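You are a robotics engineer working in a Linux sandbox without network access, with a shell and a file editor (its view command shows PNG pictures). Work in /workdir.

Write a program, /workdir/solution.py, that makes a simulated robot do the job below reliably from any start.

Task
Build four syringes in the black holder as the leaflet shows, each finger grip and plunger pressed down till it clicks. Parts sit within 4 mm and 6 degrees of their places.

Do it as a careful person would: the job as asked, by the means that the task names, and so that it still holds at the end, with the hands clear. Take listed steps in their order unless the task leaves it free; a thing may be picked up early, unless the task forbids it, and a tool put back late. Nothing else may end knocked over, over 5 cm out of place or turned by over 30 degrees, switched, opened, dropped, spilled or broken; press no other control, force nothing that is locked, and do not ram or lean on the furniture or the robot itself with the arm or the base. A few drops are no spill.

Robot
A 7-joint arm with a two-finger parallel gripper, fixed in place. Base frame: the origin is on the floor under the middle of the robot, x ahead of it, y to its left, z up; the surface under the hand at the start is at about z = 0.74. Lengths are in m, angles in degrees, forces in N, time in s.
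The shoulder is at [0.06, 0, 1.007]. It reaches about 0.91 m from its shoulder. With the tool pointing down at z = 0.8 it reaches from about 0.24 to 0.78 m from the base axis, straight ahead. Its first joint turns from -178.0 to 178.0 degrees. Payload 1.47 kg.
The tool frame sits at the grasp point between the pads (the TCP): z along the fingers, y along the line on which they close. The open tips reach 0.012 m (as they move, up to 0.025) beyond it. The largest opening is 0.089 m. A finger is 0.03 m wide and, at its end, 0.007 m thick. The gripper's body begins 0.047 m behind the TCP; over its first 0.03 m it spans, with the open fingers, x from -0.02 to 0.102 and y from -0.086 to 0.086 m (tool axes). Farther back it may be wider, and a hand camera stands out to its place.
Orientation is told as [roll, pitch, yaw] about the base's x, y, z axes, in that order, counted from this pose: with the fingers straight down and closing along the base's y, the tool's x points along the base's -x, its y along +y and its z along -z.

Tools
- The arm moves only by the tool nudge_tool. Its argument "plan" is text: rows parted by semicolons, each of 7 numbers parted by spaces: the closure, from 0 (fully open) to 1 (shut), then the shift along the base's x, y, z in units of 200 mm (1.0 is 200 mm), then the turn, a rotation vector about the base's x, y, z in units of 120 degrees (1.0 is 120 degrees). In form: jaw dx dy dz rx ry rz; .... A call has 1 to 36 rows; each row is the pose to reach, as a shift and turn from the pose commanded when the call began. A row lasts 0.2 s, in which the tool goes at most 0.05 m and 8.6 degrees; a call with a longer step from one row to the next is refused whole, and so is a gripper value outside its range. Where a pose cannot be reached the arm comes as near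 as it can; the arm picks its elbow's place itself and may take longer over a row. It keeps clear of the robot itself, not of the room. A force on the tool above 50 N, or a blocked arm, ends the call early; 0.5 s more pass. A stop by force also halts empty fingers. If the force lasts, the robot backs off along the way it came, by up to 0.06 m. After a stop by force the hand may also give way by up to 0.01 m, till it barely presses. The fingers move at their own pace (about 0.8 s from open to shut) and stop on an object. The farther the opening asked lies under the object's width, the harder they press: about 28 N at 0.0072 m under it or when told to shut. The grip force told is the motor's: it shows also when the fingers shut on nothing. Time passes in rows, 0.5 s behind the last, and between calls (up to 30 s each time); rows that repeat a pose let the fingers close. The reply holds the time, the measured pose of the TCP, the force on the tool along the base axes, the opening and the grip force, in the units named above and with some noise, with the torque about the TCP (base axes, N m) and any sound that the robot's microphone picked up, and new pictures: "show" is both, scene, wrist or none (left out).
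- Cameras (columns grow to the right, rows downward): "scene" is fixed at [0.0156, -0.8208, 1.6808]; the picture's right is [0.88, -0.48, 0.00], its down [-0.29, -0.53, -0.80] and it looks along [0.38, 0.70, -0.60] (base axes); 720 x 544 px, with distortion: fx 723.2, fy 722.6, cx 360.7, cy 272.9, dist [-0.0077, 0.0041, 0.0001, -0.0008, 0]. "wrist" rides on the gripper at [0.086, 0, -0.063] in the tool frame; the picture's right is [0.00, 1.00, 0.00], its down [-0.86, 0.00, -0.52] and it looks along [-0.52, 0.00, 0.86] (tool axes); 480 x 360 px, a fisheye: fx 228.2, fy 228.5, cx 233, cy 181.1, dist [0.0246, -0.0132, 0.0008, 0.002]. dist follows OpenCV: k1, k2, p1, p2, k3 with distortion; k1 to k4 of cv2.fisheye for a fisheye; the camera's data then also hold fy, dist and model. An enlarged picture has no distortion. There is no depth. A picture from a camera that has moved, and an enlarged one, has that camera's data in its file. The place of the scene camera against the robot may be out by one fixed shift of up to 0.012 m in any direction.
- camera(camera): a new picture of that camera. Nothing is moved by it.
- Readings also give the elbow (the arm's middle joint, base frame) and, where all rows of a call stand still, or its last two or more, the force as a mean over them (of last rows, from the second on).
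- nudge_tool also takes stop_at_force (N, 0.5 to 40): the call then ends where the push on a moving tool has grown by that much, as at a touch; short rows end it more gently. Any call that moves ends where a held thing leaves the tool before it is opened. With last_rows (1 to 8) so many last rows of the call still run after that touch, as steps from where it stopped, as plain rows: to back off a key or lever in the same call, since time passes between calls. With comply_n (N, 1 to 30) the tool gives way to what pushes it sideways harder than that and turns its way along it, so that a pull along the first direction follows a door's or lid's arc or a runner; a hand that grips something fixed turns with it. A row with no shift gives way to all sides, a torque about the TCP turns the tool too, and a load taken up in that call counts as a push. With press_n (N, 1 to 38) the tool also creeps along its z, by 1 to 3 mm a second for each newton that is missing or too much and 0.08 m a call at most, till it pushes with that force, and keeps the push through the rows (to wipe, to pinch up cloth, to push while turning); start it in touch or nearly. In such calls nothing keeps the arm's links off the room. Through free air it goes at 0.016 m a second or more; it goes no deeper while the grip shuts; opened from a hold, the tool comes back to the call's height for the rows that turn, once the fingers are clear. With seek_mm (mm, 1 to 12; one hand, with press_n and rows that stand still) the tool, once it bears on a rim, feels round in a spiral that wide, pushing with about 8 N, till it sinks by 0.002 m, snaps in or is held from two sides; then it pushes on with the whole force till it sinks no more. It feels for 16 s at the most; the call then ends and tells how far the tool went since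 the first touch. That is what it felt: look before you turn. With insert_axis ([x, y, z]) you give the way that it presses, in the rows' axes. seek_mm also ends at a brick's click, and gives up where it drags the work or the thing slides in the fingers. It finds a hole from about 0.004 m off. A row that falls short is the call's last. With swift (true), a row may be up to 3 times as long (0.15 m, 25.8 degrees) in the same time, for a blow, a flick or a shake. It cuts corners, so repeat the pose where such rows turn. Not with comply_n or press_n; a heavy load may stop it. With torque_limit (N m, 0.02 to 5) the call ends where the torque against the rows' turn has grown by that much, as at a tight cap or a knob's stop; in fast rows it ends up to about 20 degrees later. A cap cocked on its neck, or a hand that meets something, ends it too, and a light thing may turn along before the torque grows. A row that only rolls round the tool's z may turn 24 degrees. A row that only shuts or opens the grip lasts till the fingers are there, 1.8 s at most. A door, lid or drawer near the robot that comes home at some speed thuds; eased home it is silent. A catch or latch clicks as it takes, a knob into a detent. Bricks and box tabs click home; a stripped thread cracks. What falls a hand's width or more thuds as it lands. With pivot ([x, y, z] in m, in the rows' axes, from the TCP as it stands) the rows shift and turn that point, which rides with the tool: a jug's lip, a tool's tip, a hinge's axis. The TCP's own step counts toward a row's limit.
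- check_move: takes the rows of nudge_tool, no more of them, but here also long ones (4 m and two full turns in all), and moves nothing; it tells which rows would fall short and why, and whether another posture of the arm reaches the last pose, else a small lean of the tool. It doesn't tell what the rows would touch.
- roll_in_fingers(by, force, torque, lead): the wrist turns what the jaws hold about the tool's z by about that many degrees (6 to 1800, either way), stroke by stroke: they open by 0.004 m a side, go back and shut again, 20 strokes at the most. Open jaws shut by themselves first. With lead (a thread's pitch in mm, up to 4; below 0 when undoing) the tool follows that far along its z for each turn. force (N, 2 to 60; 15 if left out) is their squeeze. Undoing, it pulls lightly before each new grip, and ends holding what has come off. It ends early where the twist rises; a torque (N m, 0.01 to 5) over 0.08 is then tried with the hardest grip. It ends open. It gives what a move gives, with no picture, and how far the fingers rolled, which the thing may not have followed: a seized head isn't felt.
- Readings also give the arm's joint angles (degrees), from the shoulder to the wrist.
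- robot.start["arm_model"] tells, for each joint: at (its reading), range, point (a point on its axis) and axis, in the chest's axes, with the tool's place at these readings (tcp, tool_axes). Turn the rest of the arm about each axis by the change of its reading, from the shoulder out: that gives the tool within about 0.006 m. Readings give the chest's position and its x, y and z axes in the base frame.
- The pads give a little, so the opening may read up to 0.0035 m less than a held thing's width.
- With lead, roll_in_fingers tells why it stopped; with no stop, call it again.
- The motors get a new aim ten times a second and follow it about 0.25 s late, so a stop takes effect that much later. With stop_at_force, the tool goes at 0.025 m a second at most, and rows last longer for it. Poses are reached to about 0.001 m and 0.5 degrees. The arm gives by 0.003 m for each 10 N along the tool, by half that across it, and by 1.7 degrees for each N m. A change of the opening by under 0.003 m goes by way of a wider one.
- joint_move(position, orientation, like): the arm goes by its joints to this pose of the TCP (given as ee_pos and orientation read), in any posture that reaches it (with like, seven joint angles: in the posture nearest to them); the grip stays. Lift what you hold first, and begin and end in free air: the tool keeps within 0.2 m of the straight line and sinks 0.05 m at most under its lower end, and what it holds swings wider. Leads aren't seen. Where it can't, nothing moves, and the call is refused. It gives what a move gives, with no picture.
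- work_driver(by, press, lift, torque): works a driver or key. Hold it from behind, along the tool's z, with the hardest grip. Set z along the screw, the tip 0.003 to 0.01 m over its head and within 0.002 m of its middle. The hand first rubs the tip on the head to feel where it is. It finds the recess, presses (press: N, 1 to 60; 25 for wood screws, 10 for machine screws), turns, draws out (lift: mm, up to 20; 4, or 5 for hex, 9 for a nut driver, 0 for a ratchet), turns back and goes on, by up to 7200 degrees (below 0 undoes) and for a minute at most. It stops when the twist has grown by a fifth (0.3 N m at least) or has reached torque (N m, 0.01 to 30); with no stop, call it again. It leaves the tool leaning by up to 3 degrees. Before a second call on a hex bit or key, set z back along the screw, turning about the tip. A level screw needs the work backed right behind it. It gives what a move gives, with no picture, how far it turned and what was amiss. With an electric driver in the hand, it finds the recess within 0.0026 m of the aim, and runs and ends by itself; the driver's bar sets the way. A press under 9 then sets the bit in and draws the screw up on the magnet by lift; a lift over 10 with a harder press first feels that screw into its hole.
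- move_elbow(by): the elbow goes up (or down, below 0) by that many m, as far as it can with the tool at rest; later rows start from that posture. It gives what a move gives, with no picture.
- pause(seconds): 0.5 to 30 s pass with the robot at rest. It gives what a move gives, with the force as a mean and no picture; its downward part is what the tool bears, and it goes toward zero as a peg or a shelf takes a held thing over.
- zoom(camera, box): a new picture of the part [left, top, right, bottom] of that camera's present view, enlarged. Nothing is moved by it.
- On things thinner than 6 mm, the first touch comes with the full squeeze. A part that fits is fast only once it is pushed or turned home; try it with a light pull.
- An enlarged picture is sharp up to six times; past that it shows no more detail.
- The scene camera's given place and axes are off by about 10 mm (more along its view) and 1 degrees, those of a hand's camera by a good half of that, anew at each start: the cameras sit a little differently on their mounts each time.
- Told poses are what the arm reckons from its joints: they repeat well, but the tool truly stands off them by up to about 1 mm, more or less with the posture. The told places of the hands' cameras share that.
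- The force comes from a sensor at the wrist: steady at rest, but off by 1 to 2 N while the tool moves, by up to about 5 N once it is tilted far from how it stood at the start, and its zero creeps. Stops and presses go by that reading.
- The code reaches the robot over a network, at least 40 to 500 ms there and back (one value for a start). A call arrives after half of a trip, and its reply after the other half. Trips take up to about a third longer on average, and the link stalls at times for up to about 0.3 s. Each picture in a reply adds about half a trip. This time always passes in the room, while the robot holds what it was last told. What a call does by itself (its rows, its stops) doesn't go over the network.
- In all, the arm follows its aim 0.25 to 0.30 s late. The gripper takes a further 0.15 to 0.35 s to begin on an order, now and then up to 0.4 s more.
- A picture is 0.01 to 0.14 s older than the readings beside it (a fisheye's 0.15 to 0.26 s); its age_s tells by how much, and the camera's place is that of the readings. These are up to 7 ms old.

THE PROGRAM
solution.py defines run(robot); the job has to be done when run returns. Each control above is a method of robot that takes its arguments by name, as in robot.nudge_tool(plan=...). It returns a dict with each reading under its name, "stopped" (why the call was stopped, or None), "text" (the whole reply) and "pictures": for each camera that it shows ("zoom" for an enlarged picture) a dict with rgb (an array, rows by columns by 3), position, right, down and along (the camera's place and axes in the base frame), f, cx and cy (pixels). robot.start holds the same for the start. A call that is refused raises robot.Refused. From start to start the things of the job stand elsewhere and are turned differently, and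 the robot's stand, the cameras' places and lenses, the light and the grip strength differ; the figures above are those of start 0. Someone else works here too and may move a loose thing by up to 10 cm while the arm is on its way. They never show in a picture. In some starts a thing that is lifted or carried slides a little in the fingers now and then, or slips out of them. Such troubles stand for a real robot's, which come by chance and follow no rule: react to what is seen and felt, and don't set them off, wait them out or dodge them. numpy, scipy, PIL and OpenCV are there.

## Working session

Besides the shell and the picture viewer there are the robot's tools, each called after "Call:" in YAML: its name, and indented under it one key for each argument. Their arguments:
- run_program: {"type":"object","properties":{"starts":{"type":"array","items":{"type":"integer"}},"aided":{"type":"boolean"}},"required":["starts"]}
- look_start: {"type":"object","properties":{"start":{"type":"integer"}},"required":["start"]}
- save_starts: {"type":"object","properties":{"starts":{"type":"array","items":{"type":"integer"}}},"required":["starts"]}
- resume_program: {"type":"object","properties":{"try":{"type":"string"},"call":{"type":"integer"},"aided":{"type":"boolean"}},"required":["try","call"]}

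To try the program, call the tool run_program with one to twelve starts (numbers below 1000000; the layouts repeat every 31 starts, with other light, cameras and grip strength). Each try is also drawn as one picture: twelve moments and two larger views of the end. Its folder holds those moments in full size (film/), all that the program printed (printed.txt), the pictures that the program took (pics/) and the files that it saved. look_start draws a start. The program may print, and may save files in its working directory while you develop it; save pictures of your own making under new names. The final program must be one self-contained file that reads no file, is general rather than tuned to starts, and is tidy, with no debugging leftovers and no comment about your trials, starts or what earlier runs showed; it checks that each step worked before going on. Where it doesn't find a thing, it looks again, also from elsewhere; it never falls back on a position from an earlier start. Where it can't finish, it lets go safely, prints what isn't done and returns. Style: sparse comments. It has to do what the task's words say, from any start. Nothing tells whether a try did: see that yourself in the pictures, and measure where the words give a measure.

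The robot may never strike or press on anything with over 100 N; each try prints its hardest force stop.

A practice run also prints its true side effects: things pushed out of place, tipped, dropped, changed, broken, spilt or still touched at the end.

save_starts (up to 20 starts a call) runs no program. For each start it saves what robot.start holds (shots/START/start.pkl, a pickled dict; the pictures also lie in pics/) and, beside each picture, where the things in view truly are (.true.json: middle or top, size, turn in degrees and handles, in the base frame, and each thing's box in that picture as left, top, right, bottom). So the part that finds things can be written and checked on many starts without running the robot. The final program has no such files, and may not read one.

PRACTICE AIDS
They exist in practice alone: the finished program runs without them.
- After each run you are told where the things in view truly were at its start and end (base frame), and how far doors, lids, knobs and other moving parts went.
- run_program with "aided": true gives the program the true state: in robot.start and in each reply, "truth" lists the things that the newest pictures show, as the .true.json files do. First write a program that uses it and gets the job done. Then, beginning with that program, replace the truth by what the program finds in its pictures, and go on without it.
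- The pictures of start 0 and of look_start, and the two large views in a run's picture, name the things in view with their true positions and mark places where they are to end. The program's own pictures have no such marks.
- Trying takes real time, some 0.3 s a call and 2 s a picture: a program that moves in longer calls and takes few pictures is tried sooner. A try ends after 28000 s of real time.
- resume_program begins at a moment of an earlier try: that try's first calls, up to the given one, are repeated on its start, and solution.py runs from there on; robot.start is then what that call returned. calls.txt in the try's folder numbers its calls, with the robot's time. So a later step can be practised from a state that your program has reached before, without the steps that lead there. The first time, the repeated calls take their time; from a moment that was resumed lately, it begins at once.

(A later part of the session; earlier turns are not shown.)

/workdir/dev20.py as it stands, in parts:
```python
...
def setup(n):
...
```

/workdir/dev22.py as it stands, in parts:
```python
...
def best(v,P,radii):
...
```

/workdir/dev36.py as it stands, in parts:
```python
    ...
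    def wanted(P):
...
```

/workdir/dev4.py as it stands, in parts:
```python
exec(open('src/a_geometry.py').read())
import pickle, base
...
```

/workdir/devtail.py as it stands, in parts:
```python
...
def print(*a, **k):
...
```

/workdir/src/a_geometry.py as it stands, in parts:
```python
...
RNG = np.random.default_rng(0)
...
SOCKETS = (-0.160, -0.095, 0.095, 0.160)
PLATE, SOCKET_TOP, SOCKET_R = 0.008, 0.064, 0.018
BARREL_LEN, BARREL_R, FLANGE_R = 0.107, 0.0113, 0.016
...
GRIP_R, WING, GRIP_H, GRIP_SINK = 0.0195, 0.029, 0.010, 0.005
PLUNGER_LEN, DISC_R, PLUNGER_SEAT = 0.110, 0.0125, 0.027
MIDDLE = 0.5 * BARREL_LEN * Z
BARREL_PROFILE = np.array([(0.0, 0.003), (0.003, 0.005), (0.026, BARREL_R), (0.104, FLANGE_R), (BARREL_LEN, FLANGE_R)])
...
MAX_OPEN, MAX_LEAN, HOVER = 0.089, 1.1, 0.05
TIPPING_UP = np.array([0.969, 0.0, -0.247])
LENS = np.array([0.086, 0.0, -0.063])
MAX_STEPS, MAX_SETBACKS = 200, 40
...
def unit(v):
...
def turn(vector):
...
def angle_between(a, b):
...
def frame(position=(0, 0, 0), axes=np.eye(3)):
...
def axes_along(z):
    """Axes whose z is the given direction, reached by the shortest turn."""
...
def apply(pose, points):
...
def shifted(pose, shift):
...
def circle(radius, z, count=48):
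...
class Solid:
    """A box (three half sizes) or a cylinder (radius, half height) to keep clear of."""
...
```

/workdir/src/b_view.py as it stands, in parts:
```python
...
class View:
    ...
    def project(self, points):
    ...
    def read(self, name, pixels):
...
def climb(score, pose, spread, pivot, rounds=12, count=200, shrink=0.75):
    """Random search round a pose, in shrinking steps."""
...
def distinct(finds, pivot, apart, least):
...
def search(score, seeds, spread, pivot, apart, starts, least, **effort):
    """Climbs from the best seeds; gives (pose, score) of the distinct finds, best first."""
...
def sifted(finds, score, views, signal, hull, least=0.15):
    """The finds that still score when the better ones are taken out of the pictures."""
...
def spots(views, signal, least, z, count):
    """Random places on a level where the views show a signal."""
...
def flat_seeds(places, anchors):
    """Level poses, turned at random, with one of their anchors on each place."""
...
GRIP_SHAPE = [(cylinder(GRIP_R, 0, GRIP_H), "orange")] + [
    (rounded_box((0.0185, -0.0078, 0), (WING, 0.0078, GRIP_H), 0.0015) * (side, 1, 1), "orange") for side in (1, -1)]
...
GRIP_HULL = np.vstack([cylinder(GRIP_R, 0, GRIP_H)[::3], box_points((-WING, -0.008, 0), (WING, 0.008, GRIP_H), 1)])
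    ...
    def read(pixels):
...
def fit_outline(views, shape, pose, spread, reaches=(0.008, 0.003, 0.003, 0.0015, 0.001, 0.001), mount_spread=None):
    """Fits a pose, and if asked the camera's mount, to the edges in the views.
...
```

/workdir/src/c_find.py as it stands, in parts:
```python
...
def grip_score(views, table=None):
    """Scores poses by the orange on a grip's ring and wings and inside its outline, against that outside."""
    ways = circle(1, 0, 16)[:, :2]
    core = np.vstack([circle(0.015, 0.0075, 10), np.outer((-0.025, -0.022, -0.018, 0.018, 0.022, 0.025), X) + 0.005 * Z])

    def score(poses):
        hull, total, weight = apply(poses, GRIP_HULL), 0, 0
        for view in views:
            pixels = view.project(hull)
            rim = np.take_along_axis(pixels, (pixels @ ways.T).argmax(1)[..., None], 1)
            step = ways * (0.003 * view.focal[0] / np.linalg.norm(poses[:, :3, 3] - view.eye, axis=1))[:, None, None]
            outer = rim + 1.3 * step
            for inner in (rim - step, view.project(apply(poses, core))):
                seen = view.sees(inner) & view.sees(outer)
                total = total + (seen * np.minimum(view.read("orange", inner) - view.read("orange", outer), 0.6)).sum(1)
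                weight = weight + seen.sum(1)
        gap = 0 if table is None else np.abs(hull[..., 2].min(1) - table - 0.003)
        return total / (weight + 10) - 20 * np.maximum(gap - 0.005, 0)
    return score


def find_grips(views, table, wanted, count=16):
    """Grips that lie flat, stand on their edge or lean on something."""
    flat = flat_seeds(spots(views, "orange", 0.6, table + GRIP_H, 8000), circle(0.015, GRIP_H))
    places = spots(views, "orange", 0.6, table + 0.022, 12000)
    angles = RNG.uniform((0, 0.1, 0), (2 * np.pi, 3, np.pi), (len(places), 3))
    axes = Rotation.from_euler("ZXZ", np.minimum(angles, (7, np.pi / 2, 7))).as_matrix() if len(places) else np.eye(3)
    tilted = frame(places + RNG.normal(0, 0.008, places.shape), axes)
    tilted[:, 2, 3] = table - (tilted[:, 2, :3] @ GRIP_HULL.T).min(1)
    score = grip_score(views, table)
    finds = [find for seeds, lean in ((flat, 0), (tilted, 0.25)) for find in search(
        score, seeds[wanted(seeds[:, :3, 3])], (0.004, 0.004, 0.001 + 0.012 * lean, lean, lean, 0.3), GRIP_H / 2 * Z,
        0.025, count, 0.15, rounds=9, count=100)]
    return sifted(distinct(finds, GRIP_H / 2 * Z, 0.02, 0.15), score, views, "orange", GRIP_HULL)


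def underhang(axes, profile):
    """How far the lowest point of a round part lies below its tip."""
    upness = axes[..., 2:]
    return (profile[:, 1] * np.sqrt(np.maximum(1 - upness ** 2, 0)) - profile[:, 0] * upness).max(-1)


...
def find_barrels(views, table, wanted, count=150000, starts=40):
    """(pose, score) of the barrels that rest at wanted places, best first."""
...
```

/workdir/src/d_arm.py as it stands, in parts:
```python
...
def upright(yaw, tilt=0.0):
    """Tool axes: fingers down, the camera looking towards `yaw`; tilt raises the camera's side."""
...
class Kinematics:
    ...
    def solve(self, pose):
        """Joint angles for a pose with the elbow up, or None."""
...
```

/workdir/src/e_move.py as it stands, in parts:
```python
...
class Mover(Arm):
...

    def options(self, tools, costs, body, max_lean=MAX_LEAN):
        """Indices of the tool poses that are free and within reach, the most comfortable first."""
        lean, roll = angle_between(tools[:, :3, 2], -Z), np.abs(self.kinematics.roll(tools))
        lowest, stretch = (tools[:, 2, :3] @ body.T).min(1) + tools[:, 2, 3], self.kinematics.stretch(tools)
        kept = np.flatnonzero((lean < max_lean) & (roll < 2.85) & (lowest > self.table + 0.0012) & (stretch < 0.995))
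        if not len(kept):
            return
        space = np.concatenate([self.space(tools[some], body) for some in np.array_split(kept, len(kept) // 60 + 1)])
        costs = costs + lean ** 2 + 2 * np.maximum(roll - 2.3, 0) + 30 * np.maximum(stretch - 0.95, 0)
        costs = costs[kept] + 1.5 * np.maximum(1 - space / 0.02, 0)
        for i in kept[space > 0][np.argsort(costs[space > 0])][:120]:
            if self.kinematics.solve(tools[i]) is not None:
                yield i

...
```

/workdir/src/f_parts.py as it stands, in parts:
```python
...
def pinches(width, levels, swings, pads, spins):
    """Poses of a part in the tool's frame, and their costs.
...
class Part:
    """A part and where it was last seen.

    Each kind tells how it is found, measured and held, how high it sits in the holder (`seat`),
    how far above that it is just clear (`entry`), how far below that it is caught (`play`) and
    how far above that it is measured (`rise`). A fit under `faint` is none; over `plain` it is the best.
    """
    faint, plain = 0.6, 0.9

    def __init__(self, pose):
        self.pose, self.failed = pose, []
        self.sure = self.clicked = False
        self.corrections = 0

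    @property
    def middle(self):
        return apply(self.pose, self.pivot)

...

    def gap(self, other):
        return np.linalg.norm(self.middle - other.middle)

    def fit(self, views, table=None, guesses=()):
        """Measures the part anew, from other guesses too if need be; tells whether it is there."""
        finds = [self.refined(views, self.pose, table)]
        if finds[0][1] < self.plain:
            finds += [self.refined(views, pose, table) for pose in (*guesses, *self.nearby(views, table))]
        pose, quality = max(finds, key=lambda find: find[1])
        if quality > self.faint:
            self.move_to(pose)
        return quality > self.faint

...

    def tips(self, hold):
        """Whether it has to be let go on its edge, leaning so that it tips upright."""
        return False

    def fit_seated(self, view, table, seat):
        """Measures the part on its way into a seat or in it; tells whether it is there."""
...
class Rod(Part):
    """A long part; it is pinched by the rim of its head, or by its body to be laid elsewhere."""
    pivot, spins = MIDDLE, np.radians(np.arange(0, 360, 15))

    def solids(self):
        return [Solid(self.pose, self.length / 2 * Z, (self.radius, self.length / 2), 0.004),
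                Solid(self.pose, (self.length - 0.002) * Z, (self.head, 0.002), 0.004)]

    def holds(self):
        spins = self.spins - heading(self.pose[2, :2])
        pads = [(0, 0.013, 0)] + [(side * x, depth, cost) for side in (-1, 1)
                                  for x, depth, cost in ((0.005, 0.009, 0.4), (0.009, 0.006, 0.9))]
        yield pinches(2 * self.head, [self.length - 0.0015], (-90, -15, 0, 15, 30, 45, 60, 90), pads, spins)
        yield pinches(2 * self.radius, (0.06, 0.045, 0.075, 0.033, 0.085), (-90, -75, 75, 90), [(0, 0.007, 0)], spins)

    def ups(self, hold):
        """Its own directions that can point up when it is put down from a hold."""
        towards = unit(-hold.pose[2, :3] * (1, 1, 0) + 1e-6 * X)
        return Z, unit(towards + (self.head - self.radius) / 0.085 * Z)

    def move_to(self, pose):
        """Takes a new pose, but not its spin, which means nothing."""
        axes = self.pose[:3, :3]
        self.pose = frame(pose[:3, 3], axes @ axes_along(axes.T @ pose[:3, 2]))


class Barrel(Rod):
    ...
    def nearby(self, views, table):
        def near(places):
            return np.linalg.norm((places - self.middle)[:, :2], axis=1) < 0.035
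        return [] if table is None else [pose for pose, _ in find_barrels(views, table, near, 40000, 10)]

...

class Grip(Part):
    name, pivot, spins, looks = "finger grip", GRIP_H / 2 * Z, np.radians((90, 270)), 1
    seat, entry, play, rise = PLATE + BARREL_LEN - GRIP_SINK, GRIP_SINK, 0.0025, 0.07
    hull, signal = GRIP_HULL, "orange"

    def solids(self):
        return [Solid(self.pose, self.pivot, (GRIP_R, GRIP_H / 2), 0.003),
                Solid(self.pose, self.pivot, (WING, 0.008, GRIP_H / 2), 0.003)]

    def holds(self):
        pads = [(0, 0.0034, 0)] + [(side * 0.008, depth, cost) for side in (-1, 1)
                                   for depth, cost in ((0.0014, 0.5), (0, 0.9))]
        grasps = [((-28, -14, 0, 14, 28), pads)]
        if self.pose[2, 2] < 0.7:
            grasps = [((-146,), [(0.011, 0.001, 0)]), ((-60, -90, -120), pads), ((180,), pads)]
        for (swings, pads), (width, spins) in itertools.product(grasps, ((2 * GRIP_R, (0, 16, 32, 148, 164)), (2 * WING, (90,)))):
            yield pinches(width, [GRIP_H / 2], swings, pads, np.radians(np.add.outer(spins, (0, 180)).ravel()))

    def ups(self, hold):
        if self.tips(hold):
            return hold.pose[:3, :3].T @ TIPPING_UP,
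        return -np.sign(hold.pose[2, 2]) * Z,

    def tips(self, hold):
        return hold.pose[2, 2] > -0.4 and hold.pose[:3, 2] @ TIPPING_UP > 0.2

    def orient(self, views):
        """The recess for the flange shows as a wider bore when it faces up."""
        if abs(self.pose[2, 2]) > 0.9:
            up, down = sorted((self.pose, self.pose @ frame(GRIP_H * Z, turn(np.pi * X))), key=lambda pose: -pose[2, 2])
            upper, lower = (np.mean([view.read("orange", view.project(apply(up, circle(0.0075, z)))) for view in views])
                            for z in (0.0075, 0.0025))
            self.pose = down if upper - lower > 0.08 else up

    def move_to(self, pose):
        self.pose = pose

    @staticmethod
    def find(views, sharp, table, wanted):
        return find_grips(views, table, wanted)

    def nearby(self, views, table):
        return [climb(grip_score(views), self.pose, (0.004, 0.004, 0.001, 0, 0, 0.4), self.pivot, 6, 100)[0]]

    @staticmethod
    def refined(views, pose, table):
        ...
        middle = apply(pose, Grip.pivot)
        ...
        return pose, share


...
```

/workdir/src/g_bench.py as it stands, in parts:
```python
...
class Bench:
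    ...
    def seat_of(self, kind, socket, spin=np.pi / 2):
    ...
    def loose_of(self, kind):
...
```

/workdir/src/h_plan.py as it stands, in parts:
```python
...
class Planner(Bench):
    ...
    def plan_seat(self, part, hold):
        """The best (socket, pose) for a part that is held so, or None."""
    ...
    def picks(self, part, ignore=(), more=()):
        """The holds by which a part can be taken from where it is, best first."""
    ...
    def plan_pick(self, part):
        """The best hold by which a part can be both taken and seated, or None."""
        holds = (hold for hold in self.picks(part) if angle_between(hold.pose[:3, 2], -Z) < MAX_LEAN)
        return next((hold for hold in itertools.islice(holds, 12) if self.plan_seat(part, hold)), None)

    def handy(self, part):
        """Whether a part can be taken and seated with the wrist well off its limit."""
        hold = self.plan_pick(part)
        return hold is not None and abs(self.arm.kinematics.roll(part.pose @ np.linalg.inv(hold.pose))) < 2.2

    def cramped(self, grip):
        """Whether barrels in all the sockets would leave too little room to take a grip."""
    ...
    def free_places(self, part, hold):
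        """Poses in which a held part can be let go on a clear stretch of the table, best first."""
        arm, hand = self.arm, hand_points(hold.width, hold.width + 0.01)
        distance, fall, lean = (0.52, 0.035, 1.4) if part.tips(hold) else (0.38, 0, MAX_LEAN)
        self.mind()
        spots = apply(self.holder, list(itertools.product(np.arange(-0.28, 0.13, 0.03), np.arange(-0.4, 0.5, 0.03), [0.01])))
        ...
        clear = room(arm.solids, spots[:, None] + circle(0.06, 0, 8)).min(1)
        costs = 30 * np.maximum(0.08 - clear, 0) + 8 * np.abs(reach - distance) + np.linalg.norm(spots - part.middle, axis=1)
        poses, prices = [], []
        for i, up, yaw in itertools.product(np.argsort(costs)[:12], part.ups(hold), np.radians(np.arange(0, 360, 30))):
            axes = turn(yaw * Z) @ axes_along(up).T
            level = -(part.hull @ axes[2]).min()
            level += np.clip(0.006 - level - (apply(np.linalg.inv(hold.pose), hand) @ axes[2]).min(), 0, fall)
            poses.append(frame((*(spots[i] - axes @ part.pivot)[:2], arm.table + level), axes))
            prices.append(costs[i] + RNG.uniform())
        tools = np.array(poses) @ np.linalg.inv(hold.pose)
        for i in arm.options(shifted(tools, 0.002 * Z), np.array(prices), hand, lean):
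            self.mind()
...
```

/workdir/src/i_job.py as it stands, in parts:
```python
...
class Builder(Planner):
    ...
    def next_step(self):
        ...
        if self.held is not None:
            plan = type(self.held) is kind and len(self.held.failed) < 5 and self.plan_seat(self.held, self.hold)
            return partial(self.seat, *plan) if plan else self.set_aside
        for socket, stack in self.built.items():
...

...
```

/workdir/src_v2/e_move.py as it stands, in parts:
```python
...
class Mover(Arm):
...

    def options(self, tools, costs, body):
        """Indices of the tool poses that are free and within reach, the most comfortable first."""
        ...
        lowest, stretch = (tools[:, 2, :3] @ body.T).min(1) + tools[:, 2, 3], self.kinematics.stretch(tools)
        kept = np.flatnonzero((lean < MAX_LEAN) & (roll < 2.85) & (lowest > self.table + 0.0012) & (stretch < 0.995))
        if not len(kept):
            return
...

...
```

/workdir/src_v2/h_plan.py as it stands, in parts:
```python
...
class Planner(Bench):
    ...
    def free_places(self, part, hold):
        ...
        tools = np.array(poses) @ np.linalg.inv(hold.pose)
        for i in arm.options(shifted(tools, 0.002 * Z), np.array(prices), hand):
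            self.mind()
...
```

```bash
cd /workdir; python3 - <<'EOF'
def sub(path, old, new, count=1):
    s=open(path).read()
    assert s.count(old)==count, (path, old, s.count(old))
    open(path,'w').write(s.replace(old,new))
f='src/c_find.py'
s=open(f).read()
a,b=s.index('def find_grips'),s.index('def underhang')
s=s[:a]+'''def find_grips(views, table, wanted, starts=16):
    """Grips that lie flat and, given several views, those that stand on edge or lean on something."""
    def finds(seeds, rise, lean):
        return search(score, seeds[wanted(seeds[:, :3, 3])], (0.004, 0.004, rise, lean, lean, 0.3), GRIP_MIDDLE,
                      0.025, starts, 0.15, rounds=9, count=100)

    score = grip_score(views, table)
    found = finds(flat_seeds(spots(views, "orange", 0.6, table + GRIP_H, 8000), circle(0.015, GRIP_H)), 0.001, 0)
    places = spots(views, "orange", 0.6, table + 0.022, 12000)
    if len(views) > 1 and len(places):
        yaw, tilt, spin = RNG.uniform((0, 0.1, 0), (2 * np.pi, 3, np.pi), places.shape).T[..., None]
        seeds = frame(RNG.normal(places, 0.008), turn(yaw * Z) @ turn(np.minimum(tilt, np.pi / 2) * X) @ turn(spin * Z))
        seeds[:, 2, 3] = table - (seeds[:, 2, :3] @ GRIP_HULL.T).min(1)
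        found += [(pose, value - 0.04) for pose, value in finds(seeds, 0.004, 0.25)]
    return sifted(distinct(found, GRIP_MIDDLE, 0.02, 0.15), score, views, "orange", GRIP_HULL)


'''+s[b:]
s=s.replace("np.outer((-0.025, -0.022, -0.018, 0.018, 0.022, 0.025), X) + 0.005 * Z","np.outer((-0.025, -0.022, -0.018, 0.018, 0.022, 0.025), X) + GRIP_MIDDLE")
open(f,'w').write(s)
sub('src/a_geometry.py','MIDDLE = 0.5 * BARREL_LEN * Z','MIDDLE, GRIP_MIDDLE = BARREL_LEN / 2 * Z, GRIP_H / 2 * Z')
sub('src/a_geometry.py','\nTIPPING_UP = np.array([0.969, 0.0, -0.247])','')
sub('src/e_move.py','def options(self, tools, costs, body, max_lean=MAX_LEAN):','def options(self, tools, costs, body):')
sub('src/e_move.py','(lean < max_lean)','(lean < MAX_LEAN)')

f='src/f_parts.py'
sub(f,'''    def tips(self, hold):
        """Whether it has to be let go on its edge, leaning so that it tips upright."""
        return False

''','')
sub(f,'''    how far above that it is measured (`rise`). A fit under `faint` is none; over `plain` it is the best.
    """
''','''    how far above that it is measured (`rise`). A fit under `faint` is none; over `plain` it is the best.
    Held within `swing` of the tool's axis it can be seated; else it is put down, `spot` from the shoulder
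    and from at most `fall` above the table.
    """
''')
sub(f,'''    def gap(self, other):
        return np.linalg.norm(self.middle - other.middle)
''','''    def gap(self, other):
        return np.linalg.norm(self.middle - other.middle)

    def near(self, places):
        return np.linalg.norm((places - self.middle)[:, :2], axis=1) < 0.035
''')
sub(f,'''        def near(places):
            return np.linalg.norm((places - self.middle)[:, :2], axis=1) < 0.035
        return [] if table is None else [pose for pose, _ in find_barrels(views, table, near, 40000, 10)]''','''        return [] if table is None else [pose for pose, _ in find_barrels(views, table, self.near, 40000, 10)]''')
sub(f,'''    pivot, spins = MIDDLE, np.radians(np.arange(0, 360, 15))
''','''    pivot, spins = MIDDLE, np.radians(np.arange(0, 360, 15))
    swing, spot, fall = MAX_LEAN, 0.38, 0
''')
sub(f,'''        """Its own directions that can point up when it is put down from a hold."""
        towards = unit(-hold.pose[2, :3] * (1, 1, 0) + 1e-6 * X)
        return Z, unit(towards + (self.head - self.radius) / 0.085 * Z)
''','''        """Its own directions that can point up when it is put down from a hold, and their costs."""
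        towards = unit(-hold.pose[2, :3] * (1, 1, 0) + 1e-6 * X)
        return (Z, 0), (unit(towards + (self.head - self.radius) / 0.085 * Z), 0)
''')
s=open(f).read()
a,b=s.index('class Grip(Part)'),s.index('KINDS =')
s=s[:a]+'''class Grip(Part):
    """One that lies upside down is stood on its edge, taken from the other side and laid flat."""
    name, pivot, spins = "finger grip", GRIP_MIDDLE, np.radians((90, 270))
    seat, entry, play, rise = PLATE + BARREL_LEN - GRIP_SINK, GRIP_SINK, 0.0025, 0.07
    swing, spot, fall = 0.58, 0.48, 0.012
    hull, signal = GRIP_HULL, "orange"
    over = frame(GRIP_H * Z, turn(np.pi * X))

    @property
    def looks(self):
        return 1 if abs(self.pose[2, 2]) > 0.95 else 2

    def solids(self):
        return [Solid(self.pose, self.pivot, (GRIP_R, GRIP_H / 2), 0.003),
                Solid(self.pose, self.pivot, (WING, 0.008, GRIP_H / 2), 0.003)]

    def holds(self):
        pads = [(0, 0.0034, 0)] + [(side * 0.008, depth, cost) for side in (-1, 1)
                                   for depth, cost in ((0.0014, 0.5), (0, 0.9))]
        corner = [(0.011, 0.001, 0)]
        if self.pose[2, 2] > 0.7:
            grasps = [((-28, -14, 0, 14, 28), pads)]
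        elif self.pose[2, 2] > -0.7:
            grasps = [((-60,), [(-0.008, 0.004, 0)]), ((34,), corner), ((-90, 90), [(0, 0.007, 0)])]
        else:
            grasps = [((-146,), corner), ((180,), pads)]
        for swings, pads in grasps:
            for width, spins in ((2 * GRIP_R, (0, 16, 32, 148, 164)), (2 * WING, (90,))):
                yield pinches(width, [GRIP_H / 2], swings, pads, np.radians(np.add.outer(spins, (0, 180)).ravel()))

    def ups(self, hold):
        return (Z, 0), (X, 4), (-X, 4), (Y, 6), (-Y, 6), (-Z, 12)

    def move_to(self, pose):
        """Takes a new pose, but not which side is which: the outline does not tell."""
        self.pose = pose if pose[:3, 2] @ self.pose[:3, 2] > 0 else pose @ self.over

    def orient(self, views):
        """The bore seems to lie deeper from the side with the recess for the flange."""
        for view in views:
            facing = unit(view.eye - self.middle) @ self.pose[:3, 2]
            if 0.58 < abs(facing) < 0.93:
                pose = self.pose if facing > 0 else self.pose @ self.over
                near, far = (view.read("orange", view.project(apply(pose, circle(0.0075, z)))).mean() for z in (0.0075, 0.0025))
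                self.pose = pose @ self.over if near - far > 0.1 else pose

    @staticmethod
    def find(views, sharp, table, wanted):
        return find_grips(views, table, wanted)

    def nearby(self, views, table):
        finds = [climb(grip_score(views), self.pose, (0.004, 0.004, 0.002, 0.05, 0.05, 0.4), self.pivot, 8, 100)]
        return [pose for pose, _ in finds + ([] if table is None else find_grips(views, table, self.near, 5))]

    @staticmethod
    def refined(views, pose, table):
        pose, share = fit_outline(views, GRIP_SHAPE, pose, np.array((0.006,) * 3 + (0.1, 0.1, 0.2)))
        middle = apply(pose, GRIP_MIDDLE)
        if table is not None and abs(pose[2, 2]) > 0.996 and middle[2] < table + GRIP_H / 2 + 0.003:
            level = axes_along(pose[:3, 2] * np.sign(pose[2, 2])).T @ pose[:3, :3]
            pose = frame((*middle[:2], table), level) @ frame(-GRIP_MIDDLE)
            pose = shifted(pose, GRIP_MIDDLE)
        return pose, share


'''.replace('''            pose = frame((*middle[:2], table), level) @ frame(-GRIP_MIDDLE)
            pose = shifted(pose, GRIP_MIDDLE)
''','''            pose = frame((*middle[:2], table + GRIP_H / 2), level) @ frame(-GRIP_MIDDLE)
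''')+s[b:]
open(f,'w').write(s)

f='src/h_plan.py'
sub(f,'''        distance, fall, lean = (0.52, 0.035, 1.4) if part.tips(hold) else (0.38, 0, MAX_LEAN)
''','')
sub(f,'np.abs(reach - distance)','np.abs(reach - part.spot)')
sub(f,'''        for i, up, yaw in itertools.product(np.argsort(costs)[:12], part.ups(hold), np.radians(np.arange(0, 360, 30))):
            axes = turn(yaw * Z) @ axes_along(up).T
            level = -(part.hull @ axes[2]).min()
            level += np.clip(0.006 - level - (apply(np.linalg.inv(hold.pose), hand) @ axes[2]).min(), 0, fall)
            poses.append(frame((*(spots[i] - axes @ part.pivot)[:2], arm.table + level), axes))
            prices.append(costs[i] + RNG.uniform())
''','''        for up, cost in part.ups(hold):
            level = -(part.hull @ up).min()
            level += np.clip(0.005 - level - (apply(np.linalg.inv(hold.pose), hand) @ up).min(), 0, part.fall)
            for i, yaw in itertools.product(np.argsort(costs)[:12], np.radians(np.arange(0, 360, 30))):
                axes = turn(yaw * Z) @ axes_along(up).T
                poses.append(frame((*(spots[i] - axes @ part.pivot)[:2], arm.table + level), axes))
                prices.append(costs[i] + cost + RNG.uniform())
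''')
sub(f,'np.array(prices), hand, lean):','np.array(prices), hand):')
sub(f,'''        holds = (hold for hold in self.picks(part) if angle_between(hold.pose[:3, 2], -Z) < MAX_LEAN)
''','''        holds = (hold for hold in self.picks(part) if part.seatable(hold))
''')
sub(f,'''    def handy(self, part):
        """Whether a part can be taken and seated with the wrist well off its limit."""
        hold = self.plan_pick(part)
''','''    def handy(self, part):
        """Whether a part can be taken, to be seated or laid flat, with the wrist well off its limit."""
        hold = next((hold for hold in self.picks(part) if angle_between(hold.pose[:3, 2], -Z) < MAX_LEAN), None)
        if hold is not None and part.seatable(hold):
            hold = self.plan_pick(part)
''')
sub('src/f_parts.py','''    def fit(self, views, table=None, guesses=()):''','''    def seatable(self, hold):
        return angle_between(hold.pose[:3, 2], -Z) < self.swing

    def fit(self, views, table=None, guesses=()):''')
sub('src/i_job.py','''            plan = type(self.held) is kind and len(self.held.failed) < 5 and self.plan_seat(self.held, self.hold)
''','''            wanted = type(self.held) is kind and len(self.held.failed) < 5 and self.held.seatable(self.hold)
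            plan = wanted and self.plan_seat(self.held, self.hold)
''')
EOF
cat > dev37.py <<'EOF'
from dev20 import *
def d(h): return 'w%.0f sw%.0f sp%.0f'%(h.width*1000,np.degrees(np.arctan2(-h.pose[0,2],-h.pose[2,2])),np.degrees(np.arcsin(min(1,abs(h.pose[1,0])))))
for n in (5,8,0,4):
    b=setup(n); 
    for y in SOCKETS:
        p=Barrel(b.seat_of(Barrel,y)); p.sure=True; b.built[y].append(p)
    b.loose=[p for p in b.loose if not isinstance(p,Barrel)]
    for g in b.loose_of(Grip):
        t0=time.time(); keep=g.pose; g.pose=g.pose@Grip.over; o=str(n)
        for k in range(5):
            if b.plan_pick(g) is not None: o+=' SEAT'; break
            h=next(b.picks(g),None)
            if h is None: o+=' no hold'; break
            b.loose.remove(g); pl=[]
            for j,p in enumerate(itertools.islice(b.free_places(g,h),25)):
                pl.append(p)
                if b.handy(Grip(p)): pl=[p]; break
            b.loose.append(g)
            if not pl: o+=' '+d(h)+' no place'; break
            p=pl[0]; T=p@np.linalg.inv(h.pose); low=apply(p,g.hull)[:,2].min()-.74
            o+=' | %s j%d up%s ln%.0f lift%.0f q7 %.0f'%(d(h),j,p[2,:3].round().astype(int),np.degrees(angle_between(T[:3,2],-Z)),1000*low,np.degrees(b.arm.kinematics.solve(T)[6]))
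            g.pose=shifted(p,-low*Z)
        print(o,'%.1fs'%(time.time()-t0),flush=True); g.pose=keep
EOF
python3 dev37.py
```

```text
5 | w39 sw-146 sp32 j0 up[-1  0  0] ln62 lift12 q7 -120 | w39 sw-60 sp0 j0 up[0 0 1] ln60 lift9 q7 -149 SEAT 1.7s
5 | w39 sw-146 sp0 j0 up[-1  0  0] ln56 lift-0 q7 152 | w39 sw-60 sp0 j0 up[0 0 1] ln60 lift9 q7 149 SEAT 2.1s
5 | w58 sw-146 sp90 j0 up[ 0 -1  0] ln56 lift8 q7 148 | w58 sw-60 sp90 j0 up[0 0 1] ln60 lift9 q7 152 SEAT 1.6s
5 | w39 sw-146 sp32 j0 up[1 0 0] ln62 lift12 q7 121 | w39 sw-60 sp0 j0 up[0 0 1] ln60 lift9 q7 -149 SEAT 2.4s
8 | w39 sw-146 sp32 j0 up[-1  0  0] ln62 lift12 q7 -128 | w39 sw-60 sp0 j0 up[0 0 1] ln60 lift9 q7 149 SEAT 2.0s
8 | w39 sw-146 sp16 j0 up[-1  0  0] ln57 lift6 q7 -130 | w39 sw-60 sp0 j0 up[0 0 1] ln60 lift9 q7 -150 SEAT 2.5s
8 | w39 sw-146 sp32 j0 up[-1  0  0] ln62 lift12 q7 -114 | w39 sw-60 sp0 j0 up[0 0 1] ln60 lift9 q7 -149 SEAT 2.2s
8 | w39 sw-146 sp32 j0 up[-1  0  0] ln62 lift12 q7 129 | w39 sw-60 sp0 j0 up[0 0 1] ln60 lift9 q7 151 SEAT 2.0s
0 | w39 sw-146 sp32 j0 up[-1  0  0] ln62 lift12 q7 128 | w39 sw-60 sp0 j0 up[0 0 1] ln60 lift9 q7 -152 SEAT 1.8s
0 | w39 sw-146 sp0 j0 up[1 0 0] ln56 lift-0 q7 -151 | w39 sw-60 sp0 j0 up[0 0 1] ln60 lift9 q7 -151 SEAT 1.9s
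0 | w39 sw-146 sp0 j0 up[-1  0  0] ln56 lift-0 q7 -148 | w39 sw-60 sp0 j0 up[0 0 1] ln60 lift9 q7 144 SEAT 2.3s
0 | w58 sw-146 sp90 j1 up[0 1 0] ln56 lift8 q7 -146 | w58 sw-60 sp90 j0 up[0 0 1] ln60 lift9 q7 -150 SEAT 1.8s
4 | w39 sw-146 sp16 j0 up[-1  0  0] ln57 lift6 q7 140 | w39 sw-60 sp0 j0 up[0 0 1] ln60 lift9 q7 -148 SEAT 2.6s
4 | w39 sw-146 sp16 j0 up[-1  0  0] ln57 lift6 q7 132 | w39 sw-60 sp0 j0 up[0 0 1] ln60 lift9 q7 -152 SEAT 2.1s
4 | w39 sw-146 sp0 j0 up[1 0 0] ln56 lift-0 q7 -151 | w39 sw-60 sp0 j0 up[0 0 1] ln60 lift9 q7 -148 SEAT 2.2s
4 | w39 sw-146 sp32 j0 up[-1  0  0] ln62 lift12 q7 112 | w39 sw-60 sp0 j0 up[0 0 1] ln60 lift9 q7 150 SEAT 2.3s
```

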